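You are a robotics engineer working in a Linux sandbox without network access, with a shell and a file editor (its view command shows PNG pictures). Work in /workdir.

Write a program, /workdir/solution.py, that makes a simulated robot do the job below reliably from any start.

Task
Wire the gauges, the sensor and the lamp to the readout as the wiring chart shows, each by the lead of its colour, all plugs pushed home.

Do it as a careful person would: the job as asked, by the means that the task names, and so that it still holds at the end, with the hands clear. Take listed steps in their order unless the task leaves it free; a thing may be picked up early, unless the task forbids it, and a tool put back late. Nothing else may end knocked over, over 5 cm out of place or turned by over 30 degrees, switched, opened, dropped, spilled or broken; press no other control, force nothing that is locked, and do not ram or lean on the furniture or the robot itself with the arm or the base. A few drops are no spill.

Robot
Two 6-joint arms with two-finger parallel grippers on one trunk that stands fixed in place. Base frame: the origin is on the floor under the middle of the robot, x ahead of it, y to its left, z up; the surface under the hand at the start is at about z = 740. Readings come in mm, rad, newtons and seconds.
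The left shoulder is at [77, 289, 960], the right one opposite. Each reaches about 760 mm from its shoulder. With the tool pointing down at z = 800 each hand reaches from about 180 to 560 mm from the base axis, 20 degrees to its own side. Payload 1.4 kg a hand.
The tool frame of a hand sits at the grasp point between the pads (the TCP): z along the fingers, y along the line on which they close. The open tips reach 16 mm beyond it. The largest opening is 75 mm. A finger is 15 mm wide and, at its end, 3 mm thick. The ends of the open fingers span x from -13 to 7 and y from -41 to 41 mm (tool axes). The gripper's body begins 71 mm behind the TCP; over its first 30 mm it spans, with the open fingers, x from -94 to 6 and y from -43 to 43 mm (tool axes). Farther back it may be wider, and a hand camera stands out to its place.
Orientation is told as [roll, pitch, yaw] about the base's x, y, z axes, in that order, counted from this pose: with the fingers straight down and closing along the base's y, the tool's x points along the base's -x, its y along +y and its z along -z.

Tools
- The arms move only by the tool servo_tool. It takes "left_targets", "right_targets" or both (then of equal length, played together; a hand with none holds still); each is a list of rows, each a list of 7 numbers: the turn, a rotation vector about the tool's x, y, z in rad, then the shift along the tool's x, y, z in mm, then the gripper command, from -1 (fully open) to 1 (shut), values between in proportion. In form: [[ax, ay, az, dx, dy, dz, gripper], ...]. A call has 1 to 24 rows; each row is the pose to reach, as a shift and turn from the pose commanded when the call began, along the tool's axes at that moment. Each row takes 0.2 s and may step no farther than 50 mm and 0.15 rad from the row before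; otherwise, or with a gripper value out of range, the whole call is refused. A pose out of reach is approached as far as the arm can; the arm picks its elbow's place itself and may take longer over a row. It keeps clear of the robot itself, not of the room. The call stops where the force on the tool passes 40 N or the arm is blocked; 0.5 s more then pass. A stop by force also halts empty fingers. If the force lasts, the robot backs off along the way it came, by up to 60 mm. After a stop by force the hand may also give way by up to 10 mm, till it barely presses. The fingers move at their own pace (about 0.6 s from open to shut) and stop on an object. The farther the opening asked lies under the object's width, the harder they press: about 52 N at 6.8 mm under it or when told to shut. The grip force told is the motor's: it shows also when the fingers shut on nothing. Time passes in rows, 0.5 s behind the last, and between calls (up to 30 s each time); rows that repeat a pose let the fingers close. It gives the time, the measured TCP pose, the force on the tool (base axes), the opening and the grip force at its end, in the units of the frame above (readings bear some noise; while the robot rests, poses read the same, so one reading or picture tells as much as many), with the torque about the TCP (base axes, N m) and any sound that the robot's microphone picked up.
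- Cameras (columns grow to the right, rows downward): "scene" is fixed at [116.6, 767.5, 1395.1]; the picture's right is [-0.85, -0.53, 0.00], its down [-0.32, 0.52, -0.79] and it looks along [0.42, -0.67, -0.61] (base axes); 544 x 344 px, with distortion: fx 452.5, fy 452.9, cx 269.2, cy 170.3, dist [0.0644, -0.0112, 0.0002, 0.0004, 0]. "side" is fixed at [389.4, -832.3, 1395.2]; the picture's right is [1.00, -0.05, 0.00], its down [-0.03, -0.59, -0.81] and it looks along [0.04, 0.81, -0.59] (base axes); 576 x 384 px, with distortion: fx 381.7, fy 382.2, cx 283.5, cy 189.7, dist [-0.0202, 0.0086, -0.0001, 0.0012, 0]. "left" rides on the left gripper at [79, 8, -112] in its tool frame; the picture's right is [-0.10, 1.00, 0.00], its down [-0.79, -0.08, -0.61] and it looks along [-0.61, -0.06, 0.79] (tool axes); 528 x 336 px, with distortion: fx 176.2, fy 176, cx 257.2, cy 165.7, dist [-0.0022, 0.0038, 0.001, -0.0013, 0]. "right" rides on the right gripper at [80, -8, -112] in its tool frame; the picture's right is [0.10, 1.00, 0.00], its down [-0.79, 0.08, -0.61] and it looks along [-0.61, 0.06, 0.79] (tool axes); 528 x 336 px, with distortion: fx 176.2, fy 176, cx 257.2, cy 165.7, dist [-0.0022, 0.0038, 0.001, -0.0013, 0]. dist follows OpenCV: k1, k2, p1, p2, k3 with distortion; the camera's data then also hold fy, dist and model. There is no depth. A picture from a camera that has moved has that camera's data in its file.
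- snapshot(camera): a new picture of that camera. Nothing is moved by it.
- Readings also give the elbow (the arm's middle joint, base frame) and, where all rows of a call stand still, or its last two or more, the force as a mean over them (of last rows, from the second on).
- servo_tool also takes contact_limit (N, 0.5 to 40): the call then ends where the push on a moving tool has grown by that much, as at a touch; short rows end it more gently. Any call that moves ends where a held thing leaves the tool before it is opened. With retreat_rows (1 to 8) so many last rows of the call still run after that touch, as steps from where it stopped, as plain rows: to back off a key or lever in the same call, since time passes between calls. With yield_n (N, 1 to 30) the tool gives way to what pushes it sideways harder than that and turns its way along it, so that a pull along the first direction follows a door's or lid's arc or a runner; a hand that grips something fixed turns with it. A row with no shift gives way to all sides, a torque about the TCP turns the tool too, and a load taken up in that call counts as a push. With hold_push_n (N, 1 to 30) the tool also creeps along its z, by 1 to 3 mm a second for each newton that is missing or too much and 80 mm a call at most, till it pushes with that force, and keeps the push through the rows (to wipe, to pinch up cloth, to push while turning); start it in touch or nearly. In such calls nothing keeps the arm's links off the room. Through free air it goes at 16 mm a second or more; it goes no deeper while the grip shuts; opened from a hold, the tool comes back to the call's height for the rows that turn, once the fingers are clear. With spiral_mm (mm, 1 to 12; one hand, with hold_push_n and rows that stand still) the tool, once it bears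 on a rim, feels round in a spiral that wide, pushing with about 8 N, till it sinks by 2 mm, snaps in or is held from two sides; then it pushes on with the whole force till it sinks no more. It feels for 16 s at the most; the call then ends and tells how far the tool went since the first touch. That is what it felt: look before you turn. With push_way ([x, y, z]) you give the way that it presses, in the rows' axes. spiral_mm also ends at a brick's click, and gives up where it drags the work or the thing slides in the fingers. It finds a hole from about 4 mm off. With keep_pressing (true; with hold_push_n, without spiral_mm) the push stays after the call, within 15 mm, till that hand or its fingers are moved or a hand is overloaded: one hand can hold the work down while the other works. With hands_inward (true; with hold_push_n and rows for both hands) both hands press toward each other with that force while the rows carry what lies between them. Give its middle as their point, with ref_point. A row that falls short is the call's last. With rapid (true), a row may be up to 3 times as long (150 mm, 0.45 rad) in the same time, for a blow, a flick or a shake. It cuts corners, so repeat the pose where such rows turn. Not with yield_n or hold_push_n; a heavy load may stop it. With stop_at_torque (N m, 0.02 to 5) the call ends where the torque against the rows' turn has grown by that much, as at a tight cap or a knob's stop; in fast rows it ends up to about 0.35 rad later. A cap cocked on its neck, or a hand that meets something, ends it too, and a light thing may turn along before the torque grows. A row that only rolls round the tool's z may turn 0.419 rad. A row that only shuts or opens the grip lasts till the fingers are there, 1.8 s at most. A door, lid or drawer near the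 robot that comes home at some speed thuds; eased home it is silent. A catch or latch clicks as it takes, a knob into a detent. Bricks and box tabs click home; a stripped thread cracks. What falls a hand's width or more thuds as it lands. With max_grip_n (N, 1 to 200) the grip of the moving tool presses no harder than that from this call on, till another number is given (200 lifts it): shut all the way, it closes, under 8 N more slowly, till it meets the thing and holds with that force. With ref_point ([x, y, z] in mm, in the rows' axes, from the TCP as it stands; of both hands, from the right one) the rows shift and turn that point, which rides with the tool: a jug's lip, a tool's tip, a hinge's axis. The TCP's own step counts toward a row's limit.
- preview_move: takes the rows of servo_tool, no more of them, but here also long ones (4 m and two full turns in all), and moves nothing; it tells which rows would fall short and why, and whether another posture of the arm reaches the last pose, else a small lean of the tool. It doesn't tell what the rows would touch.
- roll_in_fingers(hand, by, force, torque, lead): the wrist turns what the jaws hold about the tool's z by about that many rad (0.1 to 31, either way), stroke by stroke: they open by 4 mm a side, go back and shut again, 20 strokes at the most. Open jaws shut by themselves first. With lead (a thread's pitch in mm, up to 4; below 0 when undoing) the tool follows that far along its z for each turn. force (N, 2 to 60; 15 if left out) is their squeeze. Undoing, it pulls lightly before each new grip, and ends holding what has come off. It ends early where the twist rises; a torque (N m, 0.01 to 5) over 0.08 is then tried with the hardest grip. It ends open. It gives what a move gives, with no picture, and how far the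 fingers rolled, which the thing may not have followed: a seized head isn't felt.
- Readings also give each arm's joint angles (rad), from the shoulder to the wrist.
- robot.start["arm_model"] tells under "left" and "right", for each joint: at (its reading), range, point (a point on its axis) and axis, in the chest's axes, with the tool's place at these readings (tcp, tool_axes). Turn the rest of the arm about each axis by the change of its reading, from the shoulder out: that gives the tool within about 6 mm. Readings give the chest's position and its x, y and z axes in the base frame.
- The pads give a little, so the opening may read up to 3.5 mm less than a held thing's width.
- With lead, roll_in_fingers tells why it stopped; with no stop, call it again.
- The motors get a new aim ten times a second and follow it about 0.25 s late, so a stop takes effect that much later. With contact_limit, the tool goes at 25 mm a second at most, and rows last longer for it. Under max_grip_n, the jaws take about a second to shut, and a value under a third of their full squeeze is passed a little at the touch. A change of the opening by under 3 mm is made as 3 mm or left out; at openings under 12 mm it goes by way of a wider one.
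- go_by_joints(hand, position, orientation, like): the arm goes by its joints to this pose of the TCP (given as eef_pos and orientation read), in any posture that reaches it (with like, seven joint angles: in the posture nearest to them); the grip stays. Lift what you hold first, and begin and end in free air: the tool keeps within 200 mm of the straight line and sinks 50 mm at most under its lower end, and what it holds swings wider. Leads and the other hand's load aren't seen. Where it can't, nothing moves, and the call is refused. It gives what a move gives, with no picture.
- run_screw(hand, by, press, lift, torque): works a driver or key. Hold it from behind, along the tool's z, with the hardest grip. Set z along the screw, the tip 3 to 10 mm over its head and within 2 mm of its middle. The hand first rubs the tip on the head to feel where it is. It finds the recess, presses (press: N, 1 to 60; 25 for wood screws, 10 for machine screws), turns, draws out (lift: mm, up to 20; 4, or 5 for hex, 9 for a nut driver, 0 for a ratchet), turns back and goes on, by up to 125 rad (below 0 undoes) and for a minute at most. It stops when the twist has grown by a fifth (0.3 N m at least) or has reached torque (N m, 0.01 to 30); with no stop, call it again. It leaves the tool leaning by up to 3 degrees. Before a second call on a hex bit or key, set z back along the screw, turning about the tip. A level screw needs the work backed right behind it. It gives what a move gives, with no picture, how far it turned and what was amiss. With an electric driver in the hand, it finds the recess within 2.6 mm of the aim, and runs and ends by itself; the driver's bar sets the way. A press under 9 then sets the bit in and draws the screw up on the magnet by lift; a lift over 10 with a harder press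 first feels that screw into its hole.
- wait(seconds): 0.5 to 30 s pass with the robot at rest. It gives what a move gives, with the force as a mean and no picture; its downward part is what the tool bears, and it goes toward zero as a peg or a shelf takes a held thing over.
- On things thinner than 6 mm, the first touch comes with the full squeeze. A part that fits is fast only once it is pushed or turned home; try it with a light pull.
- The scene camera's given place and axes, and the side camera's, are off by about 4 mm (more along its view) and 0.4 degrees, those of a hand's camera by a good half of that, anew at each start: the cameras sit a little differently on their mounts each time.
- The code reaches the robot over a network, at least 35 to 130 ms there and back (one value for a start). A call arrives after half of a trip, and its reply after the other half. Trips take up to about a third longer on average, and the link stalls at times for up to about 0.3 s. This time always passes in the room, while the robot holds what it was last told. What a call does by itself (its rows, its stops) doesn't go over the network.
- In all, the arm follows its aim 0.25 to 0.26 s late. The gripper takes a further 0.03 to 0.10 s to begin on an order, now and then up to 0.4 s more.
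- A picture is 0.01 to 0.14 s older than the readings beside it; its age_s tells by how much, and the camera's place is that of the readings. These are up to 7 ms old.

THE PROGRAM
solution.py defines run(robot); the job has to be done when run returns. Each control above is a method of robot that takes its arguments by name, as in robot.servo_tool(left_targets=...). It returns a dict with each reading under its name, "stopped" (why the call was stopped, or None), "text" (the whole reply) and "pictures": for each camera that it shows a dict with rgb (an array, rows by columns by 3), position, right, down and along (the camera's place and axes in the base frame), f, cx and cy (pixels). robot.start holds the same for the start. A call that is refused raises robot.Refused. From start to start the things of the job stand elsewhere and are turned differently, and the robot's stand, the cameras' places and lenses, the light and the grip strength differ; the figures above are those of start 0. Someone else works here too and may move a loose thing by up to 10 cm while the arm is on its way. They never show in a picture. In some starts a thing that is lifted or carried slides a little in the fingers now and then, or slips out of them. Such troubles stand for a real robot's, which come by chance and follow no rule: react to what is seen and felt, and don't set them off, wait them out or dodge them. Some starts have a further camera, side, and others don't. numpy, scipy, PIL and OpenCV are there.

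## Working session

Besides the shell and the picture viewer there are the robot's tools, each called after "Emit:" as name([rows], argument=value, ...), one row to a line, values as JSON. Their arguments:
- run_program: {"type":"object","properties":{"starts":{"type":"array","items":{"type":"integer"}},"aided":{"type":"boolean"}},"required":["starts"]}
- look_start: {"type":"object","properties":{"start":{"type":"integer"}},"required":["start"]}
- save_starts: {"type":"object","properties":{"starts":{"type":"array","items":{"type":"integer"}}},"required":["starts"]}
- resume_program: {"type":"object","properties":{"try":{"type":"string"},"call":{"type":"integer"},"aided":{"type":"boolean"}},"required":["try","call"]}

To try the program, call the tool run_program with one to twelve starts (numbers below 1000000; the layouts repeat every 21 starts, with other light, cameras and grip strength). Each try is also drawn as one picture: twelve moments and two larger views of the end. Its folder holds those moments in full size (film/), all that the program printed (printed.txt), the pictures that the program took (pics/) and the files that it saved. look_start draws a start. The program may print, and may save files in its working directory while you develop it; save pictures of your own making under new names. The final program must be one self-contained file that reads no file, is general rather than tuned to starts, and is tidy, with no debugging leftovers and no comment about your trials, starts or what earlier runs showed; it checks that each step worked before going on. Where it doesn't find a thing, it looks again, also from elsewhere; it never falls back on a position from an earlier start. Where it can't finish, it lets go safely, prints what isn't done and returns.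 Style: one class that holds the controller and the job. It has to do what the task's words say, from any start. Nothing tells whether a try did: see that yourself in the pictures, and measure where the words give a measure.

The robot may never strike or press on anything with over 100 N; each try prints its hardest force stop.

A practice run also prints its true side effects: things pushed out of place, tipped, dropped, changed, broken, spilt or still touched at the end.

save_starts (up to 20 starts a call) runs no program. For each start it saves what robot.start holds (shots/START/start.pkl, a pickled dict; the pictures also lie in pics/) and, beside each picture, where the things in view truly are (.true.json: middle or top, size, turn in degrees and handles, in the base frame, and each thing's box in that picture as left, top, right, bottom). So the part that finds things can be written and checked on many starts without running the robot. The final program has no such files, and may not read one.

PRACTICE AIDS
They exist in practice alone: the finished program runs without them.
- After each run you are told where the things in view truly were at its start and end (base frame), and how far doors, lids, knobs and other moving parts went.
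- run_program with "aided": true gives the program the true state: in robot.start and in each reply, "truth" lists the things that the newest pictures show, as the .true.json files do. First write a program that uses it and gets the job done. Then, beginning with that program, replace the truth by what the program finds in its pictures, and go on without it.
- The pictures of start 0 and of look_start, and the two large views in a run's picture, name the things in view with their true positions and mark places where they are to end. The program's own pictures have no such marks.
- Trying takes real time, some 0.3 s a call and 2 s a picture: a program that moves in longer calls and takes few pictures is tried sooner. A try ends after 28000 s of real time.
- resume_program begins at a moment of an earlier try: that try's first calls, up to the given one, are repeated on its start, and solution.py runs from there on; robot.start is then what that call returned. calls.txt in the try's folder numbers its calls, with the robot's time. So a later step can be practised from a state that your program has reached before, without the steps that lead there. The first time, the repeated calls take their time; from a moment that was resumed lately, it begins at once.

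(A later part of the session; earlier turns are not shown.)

```bash
cd /workdir; cat src/30_job*
```

```text
# ---------------------------------------------------------------- the controller and the job

class Wiring:
    """The controller and the job.

    The arms' readings are some millimetres and degrees off.  Every picture of the bench from a
    hand's camera gives a fix on that error, and all goals are true poses in the bench frame.
    """

    def __init__(self, robot):
        self.robot, self.reading = robot, robot.start
        self.to_bench = np.eye(4)               # from the base frame
        self.chain = {}
        self.aim = {}                           # the pose last commanded, as it is to be read
        self.opening = dict.fromkeys(HANDS, FULL_OPENING)
        self.fixes = {}
        self.error_model = {}
        self.mounting = {hand: find_mounting(self.in_tool_frame(hand, robot.start["pictures"][hand]))
                         for hand in HANDS}
        self.held = dict.fromkeys(HANDS)        # the plug's pose in the tool frame
        self.seated = {}                        # socket: colour
        self.maps = {colour: np.zeros(MAP_SHAPE, np.float32) for colour in PIN_LENGTH}
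        self.charted = np.zeros(MAP_SHAPE, bool)
        self.colour = None                      # of the lead in work
        self.target = None                      # the socket in work
        self.tether = None                      # where that lead leaves its seated plug
        self.loose = []                         # its plugs that lie on the table
        self.rests = []                         # where they have been laid before
        self.fair_push = USUAL_PUSH             # the most that its plug should need
        self.heard = set()

    # ------------------------------------------------------------ where the hands are

    def set_bench(self, bench):
        start = self.robot.start
        self.to_bench = inverse(bench)
        chest = self.to_bench @ pose(np.transpose(start["chest axes"]), start["chest position"])
        for hand in HANDS:
            self.chain[hand] = Chain.of(start["arm_model"][hand], chest)
            self.aim[hand], self.fixes[hand] = self.read(hand), []

    def find_bench(self):
        """Locate the bench with the fixed cameras; tells whether a hand's camera bears that out.

        If not, the hands move out of the picture and it looks again.
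        """
        pictures = [picture for name, picture in self.robot.start["pictures"].items() if name not in HANDS]
        for _ in range(3):
            self.set_bench(locate_bench([View.of(picture) for picture in pictures]))
            if max([self.look(hand).backing for hand in HANDS]) > 4 * LEAST_BACKING:
                return True
            for hand in HANDS:
                with suppress(Trouble):
                    self.glide(hand, shift(-20, SIDE[hand] * 70, 0) @ self.where(hand))
            pictures = [self.robot.snapshot(camera=name)["pictures"][name]
                        for name in self.robot.start["pictures"] if name not in HANDS]
        return False

    def read(self, hand):
        rotation = Rotation.from_euler("xyz", self.reading[f"{hand}_orientation"]).as_matrix()
        return self.to_bench @ pose(rotation * (-1, 1, -1), self.reading[f"{hand}_eef_pos"])

    def note(self, reply):
        self.reading = reply
        self.heard.update(sound for sound in ("snap", "pop") if sound in reply["text"].partition("heard")[2])

    def angles(self, hand):
        return np.array(self.reading[f"{hand}_joint angles"])[JOINTS]

    def width(self, hand):
        return self.reading[f"{hand}_gripper_width"]

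    def error_causes(self, hand, angles):
        """How offsets of the joints, the tool and the bench move the tool, each scaled to its size."""
        tool, jacobian = self.chain[hand].jacobian(angles)
        bench = np.eye(6)
        bench[:3, 3:] = np.cross(np.eye(3), tool[:3, 3]).T
        return np.hstack([jacobian * np.radians([0.5, 0.5, 0.7, 2, 2, 2]),
                          np.kron(np.eye(2), tool[:3, :3]) * sizes(3, 1.5),
                          bench * sizes((10, 10, 2), (0.2, 0.2, 1.5))])

    @staticmethod
    def error_link(first, second):
        """The covariance between the errors in two postures, each given as (angles, causes)."""
        distance = np.sum((first[0] - second[0]) ** 2)
        local = np.exp(-distance / 0.8) + 0.2 * np.exp(-distance / 0.03)
        return first[1] @ second[1].T + local * spread(1.5, 0.5)

    def add_fix(self, hand, error, covariance):
        angles, fixes = self.angles(hand), self.fixes[hand]
        for fix in fixes:
            fix[2] += spread(0.4, 0.1) * np.exp(-np.sum((fix[0][0] - angles) ** 2))
        fixes.append([(angles, self.error_causes(hand, angles)), error, covariance])
        del fixes[:-50]
        links = np.block([[self.error_link(a[0], b[0]) + a[2] * (a is b) for b in fixes]
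                          for a in fixes])
        self.error_model[hand] = np.linalg.inv(links)

    def error(self, hand, angles):
        """The nudge from the read pose to the true one in a posture, and its covariance."""
        posture, fixes = (angles, self.error_causes(hand, angles)), self.fixes[hand]
        covariance = self.error_link(posture, posture)
        if not fixes:
            return np.zeros(6), covariance
        links = np.hstack([self.error_link(posture, fix[0]) for fix in fixes])
        gain = links @ self.error_model[hand]
        return gain @ np.concatenate([fix[1] for fix in fixes]), covariance - gain @ links.T

    def where(self, hand):
        return nudge(self.read(hand), self.error(hand, self.angles(hand))[0])

    def posture_for(self, hand, goal):
        """The pose to be read and the joint angles that truly put the tool at the goal, or None."""
        chain = self.chain[hand]
        angles = chain.solve(goal)
        for _ in range(2):
            if angles is None:
                return None
            read = nudge(goal, -self.error(hand, angles)[0])
            angles = chain.solve(read, angles)
        return None if angles is None else (read, angles)

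    def reach(self, hand, goal):
        posture = self.posture_for(hand, goal)
        if posture is None:
            raise Trouble(f"the {hand} hand cannot reach its goal")
        return posture

    def spheres(self, hand):
        spheres = self.chain[hand].spheres(self.angles(hand), self.width(hand))
        spheres[:, :3] = carry(self.where(hand) @ inverse(self.read(hand)), spheres[:, :3])
        return spheres

    # ------------------------------------------------------------ looking

    def in_tool_frame(self, hand, picture):
        return View.of(picture).moved(inverse(self.read(hand)) @ self.to_bench)

    def look(self, hand):
        """A view from the hand's camera at rest, set right by the bench wherever that shows."""
        for _ in range(5):
            before = self.read(hand)
            self.note(self.robot.wait(seconds=0.5))
            if np.linalg.norm(difference(self.read(hand), before)[:3]) < 2:
                break
        self.aim[hand] = self.read(hand)
        return self.place(hand, self.robot.snapshot(camera=hand)["pictures"][hand])

    def place(self, hand, picture):
        tool = self.where(hand)
        view = self.in_tool_frame(hand, picture).moved(tool @ shift(self.mounting[hand]))
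        for other in HANDS:
            view.block(self.spheres(other))
        for corners in hand_hulls(self.width(hand)):
            view.cover(carry(tool, corners))
        if self.held[hand] is not None:
            view.block([(*carry(tool @ self.held[hand], (0, 0, z)), 13) for z in (-30, -15, 0, 15)])
        doubt = self.error(hand, self.angles(hand))[1] + spread(1.5, 0.5)
        correction, covariance, backing = register(view, tool[:3, 3], doubt)
        if backing >= LEAST_BACKING:
            self.add_fix(hand, difference(correction @ tool, self.read(hand)), 2 * covariance)
        return replace(view.moved(self.where(hand) @ inverse(tool)), backing=backing)

    def look_at_table(self, hand):
        """A view that leaves out the plugs that are in."""
        view = self.look(hand)
        view.block([(*carry(socket_frame(name), (0, 0, z)), 11) for name in self.seated for z in (-9, -23)])
        return view

    def tour(self, hand, viewpoints):
        """Go to each of these viewpoints that has room, and pause there."""
        for x, y, z, heading, tilt in viewpoints:
            goal = tool_pose((x, SIDE[hand] * y, z), SIDE[hand] * heading, tilt)
            if self.room(hand, [goal], GRASP_OPENING) > 5:
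                self.opening[hand] = GRASP_OPENING
                self.travel(hand, goal)
                yield

    # ------------------------------------------------------------ moving

    def servo(self, hand, poses, pressing=False, **options):
        """Play poses, as they are to be read; tells whether all were played.

        In free air the poses count from where the tool is, so its lag does not add up.
        """
        for first in range(0, len(poses), 24):
            rows = [twist_of(inverse(self.aim[hand]) @ goal)[[3, 4, 5, 0, 1, 2]].tolist()
                    + [1 - 2 * self.opening[hand] / FULL_OPENING] for goal in poses[first:first + 24]]
            try:
                self.note(self.robot.servo_tool(**{f"{hand}_targets": rows}, **options))
            except self.robot.Refused as refusal:
                raise Trouble(f"a move was refused ({refusal})") from refusal
            short = self.reading["stopped"] or "out of reach" in self.reading["text"]
            self.aim[hand] = self.read(hand) if short else poses[first + len(rows) - 1]
            if self.held[hand] is not None and self.width(hand) < THINNEST:
                self.held[hand] = None
                raise Trouble(f"the {self.colour} lead has slipped out")
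            if self.reading["stopped"]:
                return False
        if not pressing:
            self.aim[hand] = self.read(hand)
        return True

    def glide(self, hand, *goals, step=20, **options):
        """Move straight through true poses."""
        poses = [self.aim[hand]]
        for goal in goals:
            poses += between(poses[-1], self.reach(hand, goal)[0], step, 0.1)
        return self.servo(hand, poses[1:], **options)

    def grip(self, hand, opening, force=200):
        self.opening[hand] = opening
        self.servo(hand, [self.aim[hand]] * 2, pressing=True, max_grip_n=force)

    def obstacles(self):
        boxes = [*HOUSINGS.values(), *FITTINGS, CHART_ROOM]
        for name, (length, half) in product(self.seated, ((32, 8), (46, 3))):
            x, y, z = SOCKETS[name]
            boxes.append((x - length, x, y - half, y + half, z + half) if name in DEVICE_SOCKETS
                         else (x - half, x + half, y - half, y + half, z + length))
        low, high = box_limits(boxes)
        shelf = carry(self.to_bench, np.reshape(SHELF, (3, 2)).T)
        return np.vstack([low, shelf[0]]), np.vstack([high, shelf[1]])

    def clearance(self, hand, angles, opening, held=None):
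        """How far the arm in this posture, with what it holds, keeps off everything that stands."""
        chain = self.chain[hand]
        read = chain.links(angles)[0]
        tool = nudge(read, self.error(hand, angles)[0])
        spheres = chain.spheres(angles, opening)
        spheres[:, :3] = carry(tool @ inverse(read), spheres[:, :3])
        over_table = (spheres[:, 2] - spheres[:, 3])[spheres[:, 3] > 7].min()
        if held is not None:
            plug = carry(tool @ held, [(0, 0, -9), (0, 0, 9), (0, 0, 26)])
            spheres = np.vstack([spheres, np.c_[plug, (9, 9, 3)]])
        return min(over_table, (box_distance(spheres[:, :3], *self.obstacles()) - spheres[:, 3]).min())

    def room(self, hand, goals, opening):
        """The least clearance (mm) or joint slack (degrees) at these poses; -1 if out of reach."""
        least = np.inf
        for goal in goals:
            posture = self.posture_for(hand, goal)
            if posture is None:
                return -1
            least = min(least, self.chain[hand].slack(posture[1]),
                        self.clearance(hand, posture[1], opening))
            if least < 0:
                break
        return least

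    def spare_lead(self, tool, held):
        """How much farther the tool could take a held lead from its seated end."""
        if self.tether is None:
            return np.inf
        tail = tool[:3, 3] - 40 * (tool @ held)[:3, 2]
        return LEAD_SPAN - np.linalg.norm(held[:3, 3]) - np.linalg.norm(tail - self.tether)

    def raised(self, hand, tool, height, back):
        """A pose lifted to this height and drawn back, within the span of a lead that is plugged in."""
        way = back * unit(self.chain[hand].points[0, :2] - tool[:2, 3])
        tool = shift(*way, max(0, height - tool[2, 3])) @ tool
        if self.held[hand] is None or self.tether is None:
            return tool
        lack = np.clip(15 - self.spare_lead(tool, self.held[hand]), 0, 50)
        return shift(*1.5 * lack * unit(self.tether[:2] - tool[:2, 3]), 0) @ tool

    def travel(self, hand, goal, via=()):
        """Rise, swing over by way of the poses `via`, and come down to the goal."""
        chain, here, held = self.chain[hand], self.where(hand), self.held[hand]
        opening = self.opening[hand] if held is None else 16
        plug = held if self.holds_plug(hand) else None
        y0, y1 = sorted((here[1, 3], goal[1, 3]))
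        crossing = any(y0 - ARCHES[0] < SOCKETS[name][1] < y1 + ARCHES[0]
                       for name, colour in self.seated.items() if held is None or colour != self.colour)
        low = ARCHES[1] if crossing and apart(here, goal) > 70 else 100
        best = (-np.inf, None, None)
        detour = [shift(0, SIDE[hand] * 110, 0) @ nudge(here, difference([*via, goal][0], here) / 2)]
        for height, back, first in ((low, 0, []), (low + 60, 0, []), (low, 40, []), (low + 60, 60, []),
                                    (low - 30, 0, []), (low, 0, detour), (low + 40, 0, detour),
                                    (70, 30, []), (240, 0, []), (250, 130, [])):
            raised = [self.raised(hand, p, height, back) for p in (here, *first, *via, goal)]
            stops = [self.posture_for(hand, p) for p in (*raised, goal)]
            if any(stops[k] is None for k in (0, -2, -1)):
                continue
            over = [stops[0][1]]
            for _, angles in filter(None, stops[1:-1]):
                over += list(np.linspace(over[-1], angles,
                                         2 + int(np.abs(angles - over[-1]).max() / 0.1)))[1:]
            ends = [chain.solve(p, stop[1])
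                    for stop, end in ((stops[0], self.read(hand)), (stops[-2], stops[-1][0]))
                    for p in between(stop[0], end, 20, 1)[:-1]]
            if any(angles is None for angles in ends):
                continue
            way = [chain.links(angles)[0] for angles in over]
            room = min([self.clearance(hand, angles, opening, plug) - 15 for angles in over]
< truncated lines 296-654 >
...ing(socket[:2] - self.chain[hand].points[0, :2])
        for swerve, share, tilt, swing in product((0, 25, -25, 50, -50), (1, 0.7), (20, 5), (0, 40, -40)):
            way = carry(turn([0, 0, np.radians(swerve)]), (*line, 0))
            tool = tool_pose((0, 0, 0), outward + swing, tilt)
            tips = carry(tool, FINGERTIPS)
            tool = shift(socket - (*tips.mean(0)[:2], tips[:, 2].min())) @ tool
            start, end = shift(-WIPE_START * unit(way)) @ tool, shift(share * way) @ tool
            stroke = [start, *between(start, end, 10, 1)]
            if all(self.room(hand, shift(0, 0, height) @ stroke, 6) > 2 for height in (7, 35)):
                self.opening[hand] = 0
                self.travel(hand, shift(0, 0, 35) @ start)
                self.look(hand)
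                self.glide(hand, *shift(0, 0, -4) @ [start, end], shift(0, 0, 35) @ end, step=8)
                return

    def clear_socket(self, hand):
        """Wipe off the cables that lie where the next plug is to stand.

        One that is high above it is out of the way in a view from aside; one that keeps coming
        back is wiped across the socket.
        """
        for stroke in WIPES:
            way = self.view_socket(hand, np.zeros(2))
            if way is None or self.view_socket(hand, -70 * way) is None:
                return
            self.wipe(hand, stroke * way)

    # ------------------------------------------------------------ plugging in

    def check_held(self, hand):
        """Measure the plug's pose in the fingers anew; gives the line of sight to it."""
        view = self.look(hand).moved(inverse(self.where(hand)))
        if not self.holds_plug(hand):
            raise Trouble(f"the {self.colour} plug has slipped out")
        held, clear = find_held(view, self.colour, self.held[hand])
        if clear > 2:
            self.held[hand] = held
        return unit((held[:3, 3] - view.eye) * (1, 0, 1))

    def room_to_plug(self, hand, socket):
        tools = [socket @ shift(0, 0, z) @ inverse(self.held[hand]) for z in (-16, -55)]
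        return np.clip(self.room(hand, tools, RELEASE_OPENING), -1, 10)

    def plan_socket(self, hand, name):
        """The socket's frame, turned about its axis and leant a little to give the arm room.

        At the readout the slack hangs in the hand's heading, so that should not point at its other end.
        """
        headings, crosswise = np.zeros(1), 0
        if name in READOUT_SOCKETS:
            headings = SIDE[hand] * np.arange(-195, 111, 5)
            crosswise = np.minimum(np.abs(wrap(headings - bearing(self.tether - SOCKETS[name]))), 50) / 5
        for lean in (0, 3, -3):
            frames = [shift(SOCKETS[name]) @ turn([0, 0, np.radians(heading)])
                      @ pose(socket_frame(name)[:3, :3]) @ turn([0, np.radians(lean), 0])
                      for heading in headings]
            rooms = np.array([self.room_to_plug(hand, frame) for frame in frames])
            rating = (rooms + np.convolve(rooms, np.ones(5) / 10)[2:-2] + crosswise
                      - 15 * (SIDE[hand] * headings < -90))
            if rooms.max() > ROOM_TO_PLUG:
                return frames[np.argmax(np.where(rooms > ROOM_TO_PLUG, rating, -np.inf))]
        raise Trouble(f"there is no room for the {hand} hand at socket {name}")

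    def pin_goal(self, hand, socket, place):
        """The tool's pose that has the pin's tip at a place in the socket's frame."""
        return socket @ shift(place) @ inverse(self.held[hand] @ pin_tip(self.colour))

    def pin_place(self, hand, socket):
        tool = nudge(self.where(hand), FLEX * difference(self.read(hand), self.aim[hand]))
        return (inverse(socket) @ tool @ self.held[hand] @ pin_tip(self.colour))[:3, 3]

    def press(self, hand, socket, spot, force, rocking=0):
        """Push the pin on at a spot, rocking it round the socket's mouth; gives its depth."""
        depth = max(self.pin_place(hand, socket)[2], -1) + 1.2 * np.sign(force + 0.1)
        around = np.linspace(0, 2 * np.pi, 6, endpoint=False) if rocking else []
        leans = [(rocking * np.cos(a), rocking * np.sin(a), 0) for a in around] + [(0, 0, 0)]
        self.bear(hand, [self.pin_goal(hand, socket @ turn(lean), (*spot, depth)) for lean in leans],
                  socket[:3, 3], force * socket[:3, 2])
        return self.pin_place(hand, socket)[2]

    def probe(self, hand, socket, spot):
        """How deep the pin goes at this spot under a light push."""
        for depth in (-8, -4):
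            self.glide(hand, self.pin_goal(hand, socket, (*spot, depth)))
        for force in (0, 2):
            depth = self.press(hand, socket, spot, force)
        for _ in range(8):
            before, depth = depth, self.press(hand, socket, spot, 4)
            if depth < before + 0.7:
                break
        return self.press(hand, socket, spot, 6)

    def back_off(self, hand, socket, depth):
        """Take the push off the pin and draw it back to this depth."""
        place = (*self.pin_place(hand, socket)[:2], depth)
        self.bear(hand, [self.pin_goal(hand, socket, place)], socket[:3, 3], np.zeros(3))

    def approach(self, hand, socket):
        """Bring the pin before the socket; at the readout from beyond it, so that the slack falls behind."""
        goal = self.pin_goal(hand, socket, (0, 0, -30))
        if self.target in READOUT_SOCKETS:
            away = unit(socket[:2, 3] - self.tether[:2])
            for beyond, height in product((60, 40, 20, 0), range(200, 19, -10)):
                start = shift(*beyond * away, height) @ goal
                if (self.spare_lead(start, self.held[hand]) > 12
                        and self.room(hand, [start, *between(start, goal, 30, 1)], 16) > 6):
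                    self.travel(hand, start)
                    self.look(hand)
                    self.glide(hand, goal)
                    return
        self.travel(hand, goal)

    def line_up(self, hand, socket):
        """See where the plug sits in the fingers, and feel how far off the housing's face is.

        Tells whether both agree and leave the hand room.  Where two looks differ, a third decides.
        """
        self.check_held(hand)
        seen = [self.held[hand]]
        for place in ((0, 0, -14), (0, 6, -24)):
            self.held[hand] = seen[0]
            self.glide(hand, self.pin_goal(hand, socket, place))
            sight = self.check_held(hand)
            seen.append(self.held[hand])
            if abs(pin_angle(seen[-1]) - pin_angle(seen[0])) < 4.5:
                break
        else:
            self.held[hand] = sorted(seen, key=pin_angle)[1]
        short = self.probe(hand, socket, BESIDE)
        self.back_off(hand, socket, min(short, 8) - 6)
        if abs(short) > 9:
            return False
        self.held[hand] = squared(shift(-short * sight / (sight @ self.held[hand][:3, 2]))
                                  @ self.held[hand])
        if abs(self.held[hand][0, 3] - GRIP_POINT[0]) > 6:
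            raise Trouble(f"the {self.colour} plug sits badly in the fingers")
        return self.room_to_plug(hand, socket) > 0.5

    def push_home(self, hand, socket, spot):
        """Push harder and harder while the pin goes in; gives that force, and the depth once it eases."""
        for force in PUSHES:
            depth = self.press(hand, socket, spot, force, ROCKING)
            if "snap" in self.heard or self.reading["stopped"] or not 1.5 + force / 20 < depth < 22:
                break
        if "snap" in self.heard:
            self.press(hand, socket, spot, LAST_PUSH, ROCKING / 2)
        return force, self.press(hand, socket, spot, 6, ROCKING / 2)

    def draw_out(self, hand, socket, spot):
        """Pull harder and harder, but ease off once the pin gives, lest the soft arm spring back."""
        force, depth = 2, self.pin_place(hand, socket)[2]
        for _ in range(14):
            before, depth = depth, self.press(hand, socket, spot, -force, ROCKING)
            if depth < 0:
                break
            force = force / 2 + 2 if depth < before - 3 else min(force + 4, PUSHES[-1])
        self.heard.clear()

    def sweep(self, hand, socket, line):
        """Wipe cables from round a socket of the readout with the pin, passing beside the hole."""
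        way = unit(line)
        for (back, share), aside in product(((18, 1), (13, 1), (18, 0.6), (13, 0.6), (13, 0.35)), (7, -7)):
            down = shift(-aside * way[1], aside * way[0], 0) @ self.pin_goal(hand, socket, (0, 0, 0))
            start, end = -back * way, share * line
            stroke = [shift(*place, z) @ down for place, z in ((start, 20), (start, 0), (end, 0), (end, 20))]
            if self.room(hand, stroke, 16) > 0:
                self.glide(hand, *stroke, self.pin_goal(hand, socket, (0, 0, -25)), step=8)
                break

    def seat(self, hand, socket, sweeps):
        """Feel for the socket and push the plug in; tells whether it is home, else it is out again.

        A plug that sticks on the way, or snaps but springs back, has a cable under it.
        """
        if not self.line_up(hand, socket):
            return False
        for spot in SEARCH:
            if self.probe(hand, socket, spot) > 1.2:
                spot = self.pin_place(hand, socket)[:2]
                self.heard.discard("snap")
                force, depth = self.push_home(hand, socket, spot)
                snapped = "snap" in self.heard
                easily = force <= self.fair_push or self.target in DEVICE_SOCKETS
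                if snapped and easily and depth > PIN_LENGTH[self.colour] - SPRING_BACK:
                    for force in (LAST_PUSH, 0):
                        self.press(hand, socket, spot, force)
                    return True
                if snapped or depth > 4:
                    self.fair_push += 2 * snapped
                    self.draw_out(hand, socket, spot)
                    self.back_off(hand, socket, -20)
                    if not sweeps:
                        return False
                    socket = socket @ shift(*spot, 0)
                    self.sweep(hand, socket, np.multiply(sweeps[0], (1, SIDE[hand])))
                    return self.seat(hand, socket, sweeps[1:])
            self.back_off(hand, socket, -6)
        return False

    def insert(self, hand):
        """Put the held plug into the socket in work and let go."""
        if self.tether is None:
            self.hoist(hand, SOCKETS[self.target][:2])
        for sweeps in SWEEPS:
            socket = self.plan_socket(hand, self.target)
            self.approach(hand, socket)
            if "pop" in self.heard:
                raise Trouble("a plug has come out")
            if self.seat(hand, socket, sweeps if self.target in READOUT_SOCKETS else ()):
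                break
            self.glide(hand, self.pin_goal(hand, socket, (0, 0, -30)))
        else:
            raise Trouble(f"the {self.colour} plug did not go home")
        self.let_go(hand, RELEASE_OPENING)
        self.seated[self.target] = self.colour
        for back in (30, 22, 14):
            away = [shift(0, 0, height) @ self.where(hand) @ shift(0, 0, -back) for height in (15, 60)]
            if self.room(hand, away, RELEASE_OPENING) > 1:
                break
        self.glide(hand, *away)

    # ------------------------------------------------------------ the job

    def inspect(self):
        """Look whether the plugs that were put in are still there, and strike off those that are not."""
        shares = {name: [] for name in self.seated}
        for hand in HANDS:
            self.park(hand)
        for hand in HANDS:
            with suppress(Trouble):
                for _ in self.tour(hand, CHECKPOINTS):
                    view = self.look(hand)
                    for name, colour in self.seated.items():
                        shares[name].append(seated_share(view, name, colour))
            self.park(hand)
        for name, seen in shares.items():
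            if np.mean([0.4, *(share for share in seen if share is not None)]) < 0.3:
                print(f"The {self.seated.pop(name)} plug has come out at {name}.")
        self.heard.clear()

    def recover(self, hand):
        """Lay down whatever the hand still holds, and lift the hand clear."""
        with suppress(Trouble):
            if self.held[hand] is not None:
                self.put_down(hand)
        if self.opening[hand] == 0:
            self.let_go(hand, GRASP_OPENING)

    def park(self, hand):
        goal = tool_pose((-60, SIDE[hand] * 420, 200), SIDE[hand] * 10)
        self.opening[hand] = GRASP_OPENING
        for _ in range(3):
            with suppress(Trouble):
                if apart(self.where(hand), goal) > 30:
                    self.travel(hand, goal)
                return
            with suppress(Trouble):
                self.glide(hand, shift(0, 0, 30) @ self.where(hand))

    def wire_lead(self, hand, colour, device, socket):
        """Plug a lead in at its instrument and then at the readout."""
        self.colour, self.target, cleared = colour, None, False
        for _ in range(ATTEMPTS):
            empty = [name for name in (device, socket) if name not in self.seated]
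            if not empty:
                return
            if empty[0] != self.target:
                self.target, other = empty[0], socket if empty[0] == device else device
                self.tether = carry(socket_frame(other), (0, 0, -44)) if other in self.seated else None
                failures, self.fair_push, self.loose, self.rests = 0, USUAL_PUSH, [], []
            try:
                if not cleared and self.target in READOUT_SOCKETS:
                    cleared = True
                    self.clear_socket(hand)
                if self.fetch(hand, failures):
                    cleared = False
                    self.insert(hand)
                failures = 0
            except Trouble as trouble:
                print(f"Trying again: {trouble}.")
                failures = 0 if self.held[hand] is not None else failures + 1
                self.loose = trouble.plugs
                self.recover(hand)
            if "pop" in self.heard:
                self.inspect()

    def wire(self):
        if not self.find_bench():
            print("Not done: the readout and the instruments were not found.")
            return
        for hand in HANDS:
            self.park(hand)
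        for _ in range(2):
            for hand in HANDS:
                for lead in WIRING[hand]:
                    self.wire_lead(hand, *lead)
                self.park(hand)
            self.inspect()
            if len(self.seated) == len(SOCKETS):
                break
        empty = [name for name in SOCKETS if name not in self.seated]
        print(f"Not done: no plug is in at {', '.join(empty)}." if empty else "All plugs are home.")
```

```bash
cd /workdir; sed -n 294,660p src/30_job.py
```

```text
            way = [chain.links(angles)[0] for angles in over]
            room = min([self.clearance(hand, angles, opening, plug) - 15 for angles in over]
                       + [chain.slack(angles) - 4 for angles in over[1:]]
                       + [4 * self.clearance(hand, angles, opening) for angles in ends])
            if held is not None and self.tether is not None:
                spare = [self.spare_lead(p, held) for p in (self.read(hand), stops[-1][0], *way)]
                room = min(room, min(spare) - min(0, min(spare[:2]) - 15))
            if room > best[0]:
                best = (room, way, stops)
            if room > 0:
                break
        room, way, stops = best
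        if room < -12:
            raise Trouble(f"the {hand} hand finds no free way")
        poses = [self.aim[hand]]
        for waypoint in (stops[0][0], *way[1:-1], stops[-2][0], stops[-1][0]):
            poses += between(poses[-1], waypoint, 35, 0.14)
        if not self.servo(hand, poses[1:]) or apart(self.read(hand), poses[-1]) > 30:
            raise Trouble(f"the {hand} hand was stopped on its way")

    def crane_pose(self, hand, place):
        """A pose high over a place on the table, or as near to that as the arm has room."""
        outward = unit(place - self.chain[hand].points[0, :2])
        for back, tilt in product(sorted(range(-90, 211, 30), key=abs), (50, 70, 30)):
            goal = tool_pose((*(place - back * outward), CRANE_HEIGHT), bearing(outward), tilt)
            if self.room(hand, [goal, shift(0, 0, -90) @ goal], 16) > 16:
                return goal
        raise Trouble(f"the {hand} hand has no room to lift the {self.colour} lead")

    def plan_landing(self, hand, place):
        """Where to set a lead's far end down, for it to lie free once the held end is at the place."""
        gaps, side, costs = self.gaps(1), SIDE[hand], {}
        for x, out in product(range(70, 151, 20), range(150, 331, 20)):
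            y = side * min(side * place[1] + out, 500)
            trail = np.array([(x - 10, y - side * drag, 0) for drag in range(20, 111, 15)])
            costs[x, y] = (np.maximum(0, 35 - at_places(gaps, trail)).mean()
                           + np.maximum(0, 85 - off_housings(trail)).mean()
                           + 0.1 * abs(abs(y - place[1]) - 275) + 0.1 * abs(x - 90))
        return np.array(min(costs, key=costs.get))

    def hoist(self, hand, place):
        """Lift a loose lead clear of everything and let its far end down, on the way to the place."""
        landing = self.plan_landing(hand, place)
        pin = (self.crane_pose(hand, landing) @ self.held[hand])[:2, 2]
        top = self.crane_pose(hand, landing + OVERHANG * pin)
        self.travel(hand, top, [self.crane_pose(hand, self.where(hand)[:2, 3])])
        self.note(self.robot.wait(seconds=0.5))
        self.glide(hand, shift(0, 0, -90) @ top, step=25)

    def bear(self, hand, goals, point, force):
        """Command true poses, and as much more as the soft arm gives to a push at the point.

        Poses on the way that are out of reach are left out.
        """
        chain, poses = self.chain[hand], [self.aim[hand]]
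        for goal in [goal for goal in goals[:-1] if self.posture_for(hand, goal)] + goals[-1:]:
            angles = self.reach(hand, goal)[1]
            torques = chain.jacobian(angles)[1].T @ np.r_[force, np.cross(point - goal[:3, 3], force)]
            poses += between(poses[-1], chain.links(angles + (1 + FLEX) * torques / STIFFNESS)[0], 20, 0.1)
        return self.servo(hand, poses[1:], pressing=True)

    # ------------------------------------------------------------ finding the leads

    def chart_table(self, view):
        """Enter what the view shows of the table into the maps of the leads."""
        grid, pixels, seen = table_map(view, LEAD_RADIUS, MAP_STEP)
        seen &= np.linalg.norm(grid - view.eye, axis=-1) < 3.2 * view.eye[2]
        self.charted |= seen
        for colour in PIN_LENGTH:
            marks = sample(likeness(view.rgb, colour).astype(np.float32), pixels) * seen
            if colour == "black":
                marks *= long_marks(marks > 0.3, 50 / MAP_STEP)
            self.maps[colour][seen] = marks[seen]

    def gaps(self, wary):
        """A map of the distance to the other leads and, if wary, to what has not been seen."""
        others = np.max([marks for colour, marks in self.maps.items() if colour != self.colour], 0)
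        free = (others < 0.35) & (self.charted | (not wary))
        return MAP_STEP * np.minimum(cv2.distanceTransform(np.uint8(free), cv2.DIST_L2, 3), 99)

    def survey(self, hand, first):
        """Look over the hand's side of the table for loose plugs, pausing after each look.

        Of two sightings of one plug, the nearer counts.
        """
        sightings = [(0, plug) for plug in self.loose]
        for _ in self.tour(hand, np.roll(VIEWPOINTS, -first, 0)):
            view = self.look_at_table(hand)
            self.chart_table(view)
            sightings += [(np.linalg.norm(plug[:3, 3] - view.eye), plug)
                          for _, plug in find_plugs(view, self.colour)]
            self.loose = [plug for distance, plug in sightings
                          if not any(d < distance and apart(plug, other) < 22 for d, other in sightings)]
            yield

    # ------------------------------------------------------------ taking a plug

    @staticmethod
    def grasp_pose(plug, tilt, yaw):
        """The tool's pose on a lying plug; with no yaw, the camera is on the side of the lead."""
        dip = max(0, -np.degrees(np.arcsin(plug[2, 2])) * np.cos(np.radians(yaw)))
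        tool = tool_pose((0, 0, 0), heading_of(plug) + yaw, tilt - dip)
        x, y, z = carry(plug, (0, 0, -6))
        depth = np.interp(tilt, (25, 35), (4, 6)) + carry(tool, FINGERTIPS)[:, 2].min()
        return shift(*(x, y) - carry(tool, GRIP_POINT)[:2], z - depth) @ tool

    def plan_grasp(self, hand, plug, ways, margin=3):
        """The first of these ways that has room, or None."""
        for way in ways:
            tool = self.grasp_pose(plug, *way)
            outward = shift(*2 * margin * unit(tool[:2, 3] - self.chain[hand].points[0, :2]), 0)
            if (self.room(hand, [shift(0, 0, z) @ tool for z in (0, 45, 90)], opening_for(way)) > margin
                    and self.posture_for(hand, outward @ tool)):
                return way
        return None

    def close_in(self, hand, plug, way):
        """Come down on a lying plug, looking again on the way; gives its pose and the tool's."""
        self.travel(hand, shift(0, 0, HOVER) @ self.grasp_pose(plug, *way))
        view = self.look_at_table(hand)
        found = [other for _, other in find_plugs(view, self.colour, plug[:2, 3], 30)
                 if other[:3, 2] @ plug[:3, 2] > 0.8]
        if not found:
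            others = [other for score, other in find_plugs(view, self.colour, plug[:2, 3], 130)
                      if score > 0.75]
            if all(apart(plug, other) > 50 for other in others):
                found = find_propped(view, self.colour, plug)
            if not found:
                raise Trouble(f"the {self.colour} plug is not where it was", others)
        guesses = plug_guesses(view, min(found, key=lambda other: apart(plug, other)),
                               self.error(hand, self.angles(hand))[1][2, 2])
        for height in (30, 17, 0, None):
            for k, (plug, doubt, score) in enumerate(guesses):
                plug, doubt, share = fit_plug(view, self.colour, plug, doubt + spread(0.6, 1))
                guesses[k] = (plug, doubt, score + share)
            plug = max(guesses, key=lambda guess: guess[2])[0]
            if height is None:
                return plug, tool
            tool = self.grasp_pose(unrolled(plug), *way)
            if self.room(hand, [tool], self.opening[hand]) < -0.9:
                raise Trouble(f"there is no room round the {self.colour} plug", [unrolled(plug)])
            self.glide(hand, shift(0, 0, height) @ tool, step=10 if height else 4)
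            view = self.look(hand)

    def pick(self, hand, plug, way):
        """Lift a lying plug; tells whether it is held deep and flat.

        A plug that stands on edge is taken again with the hand rolled about it, and a cable that
        lies close by is let out by gripping higher.
        """
        self.opening[hand] = opening = opening_for(way)
        plug, tool = self.close_in(hand, plug, way)
        plug, roll = unrolled(plug), np.copysign(REGRIP_ROLL, roll_of(plug))
        rolled = [shift(0, 0, 1.5) @ plug @ turn([0, 0, angle]) @ inverse(plug) @ tool
                  for angle in (roll, -roll)]
        regrips = [goal for goal in rolled if self.room(hand, [goal], opening) > 0]
        regrips.append(shift(0, 0, 4.5) @ tool)
        while True:
            held = inverse(self.where(hand)) @ plug
            self.grip(hand, 0)
            if self.width(hand) < FLAT_WIDTH or not regrips:
                break
            self.grip(hand, opening)
            self.glide(hand, regrips.pop(0))
        if not self.holds_plug(hand):
            raise Trouble(f"the fingers missed the {self.colour} plug")
        self.lift(hand, held)
        return bool(regrips)

    def holds_plug(self, hand):
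        return PLUG_WIDTHS[0] < self.width(hand) < PLUG_WIDTHS[1]

    def lift(self, hand, held):
        self.held[hand] = squared(held)
        self.maps[self.colour][:] = 0
        self.loose = []
        self.glide(hand, shift(0, 0, 40) @ self.where(hand))

    def pinch(self, hand, spot, length, way):
        """Take a lead by its cable, this far from a plug, at a spot that is given like a lying plug."""
        self.opening[hand] = opening_for(way)
        self.travel(hand, shift(0, 0, HOVER) @ self.grasp_pose(spot, *way))
        for height in (25, 10):
            score, spot = find_cable(self.look_at_table(hand), self.colour, spot)
            alike = [other for other in CABLE_WAYS if abs(wrap(other[1] - way[1])) < 40]
            way = score > 0.3 and self.plan_grasp(hand, spot, [way, *alike], 0)
            if not way:
                raise Trouble(f"the {self.colour} lead is not where it can be taken")
            tool, self.opening[hand] = self.grasp_pose(spot, *way), opening_for(way)
            self.glide(hand, shift(0, 0, height) @ tool, step=10)
        for height in range(4, -17, -3):
            self.glide(hand, shift(0, 0, height) @ tool, pressing=True)
            if self.where(hand)[2, 3] - tool[2, 3] > height + 2.2:
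                break
        self.grip(hand, 0)
        if not THINNEST < self.width(hand) < 9:
            raise Trouble(f"the fingers missed the {self.colour} lead")
        ahead = lying_plug(*tool[:2, 3], heading_of(tool) - 180 * (abs(way[1]) > 90))
        self.rests.append(spot @ shift(0, 0, min(length, 130)))
        self.lift(hand, inverse(tool) @ ahead @ shift(0, 0, min(length, 130)))
        return False

    def easy_lie(self, hand, place):
        """The best place for a plug of the lead in work, and its easiest heading at this place.

        A lead that is held by its cable keeps its shape if it is only drawn a short way.
        """
        side = SIDE[hand]
        if self.tether is not None:
            y = self.tether[1]
            return np.array([80, y + side * 180]), bearing(place - (-30, y + side * 70))
        if self.held[hand] is None or self.holds_plug(hand) or not self.rests:
            return np.array([120, side * 290]), side * 15
        return self.rests[-1][:2, 3], heading_of(self.rests[-1])

    def plan_rest(self, hand):
        """The tool's pose to lay the held plug in a free place, where it can be taken from behind."""
        gaps, held, side = self.gaps(1), self.held[hand], SIDE[hand]
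        shoulder = self.chain[hand].points[0]
        flip = 180 * (pin_angle(held) > 45)
        slope = np.radians(0 if flip else max(0, pin_angle(held) + 42))
        laid = (shift(min(0, 5 - 30 * np.sin(slope)), 0, 0) @ turn([0, slope, 0])
                @ turn([0, 0, np.radians(flip)]) @ inverse(held))
        options = []
        for x, y in product(range(20, 221, 25), range(170, 471, 25)):
            place = np.array([x, side * y])
            best, easy = self.easy_lie(hand, place)
            cost = (0.15 * np.linalg.norm(place - best)
                    + sum(max(0, 50 - np.linalg.norm(place - other[:2, 3])) for other in self.rests))
            for roll in range(-90, 91, 15):
                if abs(wrap(roll + flip)) > 105:
                    continue
                plug = lying_plug(*place, bearing(place - shoulder[:2]) + roll)
                line = carry(plug, [(0, 0, z) for z in (-140, -40, -20, 0, 20, 50)])
                free = at_places(gaps, line[1:-1])
                options.append((cost + 4 * max(0, 32 - free[1:].min()) + max(0, 15 - free[0])
                                + 0.5 * max(0, abs(wrap(heading_of(plug) - easy)) - 15)
                                + 1.5 * max(0, 50 - off_housings(line[3:]).min())
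                                + max(0, TABLE[0] + 30 - line[0, 0])
                                + 3 * max(0, 55 - self.spare_lead(plug @ laid, held)), plug))
        options.sort(key=lambda option: option[0])
        fit = self.fit_ways()[0]
        for way, swing, count in ((fit, 15, 60), (fit, 0, 120), (FROM_BEHIND[1], 0, 400)):
            for _, plug in options[:count]:
                tools = (self.grasp_pose(plug, *way), plug @ laid)
                swung = [self.grasp_pose(plug, way[0], yaw) for yaw in (swing, -swing)]
                if (self.room(hand, [*tools, *(shift(0, 0, 90) @ tool for tool in tools)], 40) > 6
                        and self.room(hand, swung, GRASP_OPENING) > 1):
                    self.rests.append(plug)
                    return plug @ laid
        raise Trouble(f"there is no place to lay the {self.colour} plug")

    def put_down(self, hand):
        """Lay the held lead out; a plug that dangles from its cable is drawn straight."""
        tool, place = self.plan_rest(hand), self.rests[-1][:2, 3]
        above = start = shift(0, 0, 30) @ tool
        if not self.holds_plug(hand):
            way = place - tool[:2, 3]
            beyond = shift(*way, np.linalg.norm(way) + 20) @ tool
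            if self.room(hand, between(above, beyond, 25, 1), 16) > 15:
                start = beyond
        elif self.tether is None:
            self.hoist(hand, place)
            self.loose = self.rests[-1:]
        self.travel(hand, start)
        self.glide(hand, above)
        self.look(hand)
        self.glide(hand, shift(0, 0, 1) @ tool, step=10)
        self.let_go(hand, GRASP_OPENING)
        self.glide(hand, shift(0, 0, 40) @ tool)

    def let_go(self, hand, opening):
        self.held[hand] = None
        self.grip(hand, opening)

    def fit_ways(self):
        return FOR_DEVICE if self.target in DEVICE_SOCKETS else FOR_READOUT

    def picks(self, hand, plugs):
        """The ways to pick up one of these plugs, the best first, as (ready, action, arguments)."""
        gaps, choices = self.gaps(0), []
        for plug in plugs:
            choices += [(max(0, 25 - at_places(gaps, plug[:3, 3])) + extra, plug, ways) for extra, ways in
                        ((0, self.fit_ways()), (4, FROM_BEHIND), (8, FROM_AHEAD), (25, ASKEW))]
        for _, plug, ways in sorted(choices, key=lambda choice: choice[0]):
            way = self.plan_grasp(hand, plug, ways, 8 if ways is ASKEW else 3)
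            if way:
                looped = self.tether is not None and not -25 < SIDE[hand] * heading_of(plug) < 110
                yield ways is self.fit_ways() and (bool(self.rests) or not looped), self.pick, (plug, way)

    def pinches(self, hand, shunned):
        """The ways to take the lead in work by its cable, the nearest to a loose plug first."""
        gaps, choices = self.gaps(0), []
        plugs = self.loose or [lying_plug(*self.easy_lie(hand, np.zeros(2))[0], 0)]
        for spot in cable_spots(self.maps[self.colour]):
            plug = min(plugs, key=lambda other: apart(other, spot))
            if spot[:3, 2] @ (plug - spot)[:3, 3] < 0:
                spot = spot @ turn([np.pi, 0, 0])
            length = apart(plug, spot)
            span = 0 if self.tether is None else np.linalg.norm(spot[:3, 3] - self.tether)
            if span and carry(inverse(spot), plug[:3, 3])[2] < 0.85 * length:
                length = max(length, LEAD_SPAN - span)
            if (apart(plug, spot) > 35 and max(span, length) < LEAD_SPAN and not shunned(plug)
                    and at_places(gaps, spot[:3, 3]) > 12):
                choices.append((length, spot))
        for margin, (length, spot) in product((6, 1), sorted(choices, key=lambda choice: choice[0])[:24]):
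            way = self.plan_grasp(hand, spot, CABLE_WAYS, margin)
            if way:
                yield False, self.pinch, (spot, length, way)

    def options(self, hand):
        """The ways to take the lead in work, the best first.

        A lead keeps its bend and loops unless the plug from which it bends outward goes in first.
        """
        def shunned(plug):
            return (self.tether is None and len(self.rests) < 3
                    and SIDE[hand] * bend_of(plug, self.maps[self.colour]) < -10)

        yield from self.picks(hand, [plug for plug in self.loose if not shunned(plug)])
        yield from self.pinches(hand, shunned)
        yield from self.picks(hand, [plug for plug in self.loose if shunned(plug)])

    def fetch(self, hand, failures):
        """Take a loose plug so that it can go in, or else lay it better; tells which was done.

        After failures, it looks from elsewhere and passes over the options that seemed best.
        """
        skip = (failures + 1) // 3
        if failures > 1 or not (self.loose and any(self.options(hand))):
            for _ in self.survey(hand, failures // 2):
                if len(self.loose) > (self.tether is None) and any(self.options(hand)):
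                    break
        options = list(islice(self.options(hand), skip + 1))
        if not options:
            raise Trouble(f"no {self.colour} plug is found within reach")
        ready, action, arguments = options[skip % len(options)]
        if action(hand, *arguments) and ready:
            if abs(pin_angle(self.held[hand]) + 92 - self.fit_ways()[0][0]) < 9:
                return True
        self.put_down(hand)
        return False

    # ------------------------------------------------------------ clearing a socket of the readout

    def view_socket(self, hand, aside):
        """Look down on the socket in work, from this far aside; gives the way to wipe a cable off it."""
        place = SOCKETS[self.target][:2] + aside
        outward = unit(place - self.chain[hand].points[0, :2])
        for ahead, tilt in ((50, 0), (30, 15), (10, 25), (10, 35), (-15, 35), (-30, 45)):
            goal = tool_pose((*(place + ahead * outward), 180), bearing(outward), tilt)
            if self.room(hand, [goal], GRASP_OPENING) > 15:
                self.opening[hand] = GRASP_OPENING
                self.travel(hand, goal)
                return cable_by_socket(self.look(hand), self.target)
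        return None

    def wipe(self, hand, line):
        """Draw the shut fingers over the socket in work along a line, or as near to it as there is room."""
        socket = np.array(SOCKETS[self.target], float)
        outward = bearing(socket[:2] - self.chain[hand].points[0, :2])
        for swerve, share, tilt, swing in product((0, 25, -25, 50, -50), (1, 0.7), (20, 5), (0, 40, -40)):
            way = carry(turn([0, 0, np.radians(swerve)]), (*line, 0))
            tool = tool_pose((0, 0, 0), outward + swing, tilt)
            tips = carry(tool, FINGERTIPS)
            tool = shift(socket - (*tips.mean(0)[:2], tips[:, 2].min())) @ tool
            start, end = shift(-WIPE_START * unit(way)) @ tool, shift(share * way) @ tool
```

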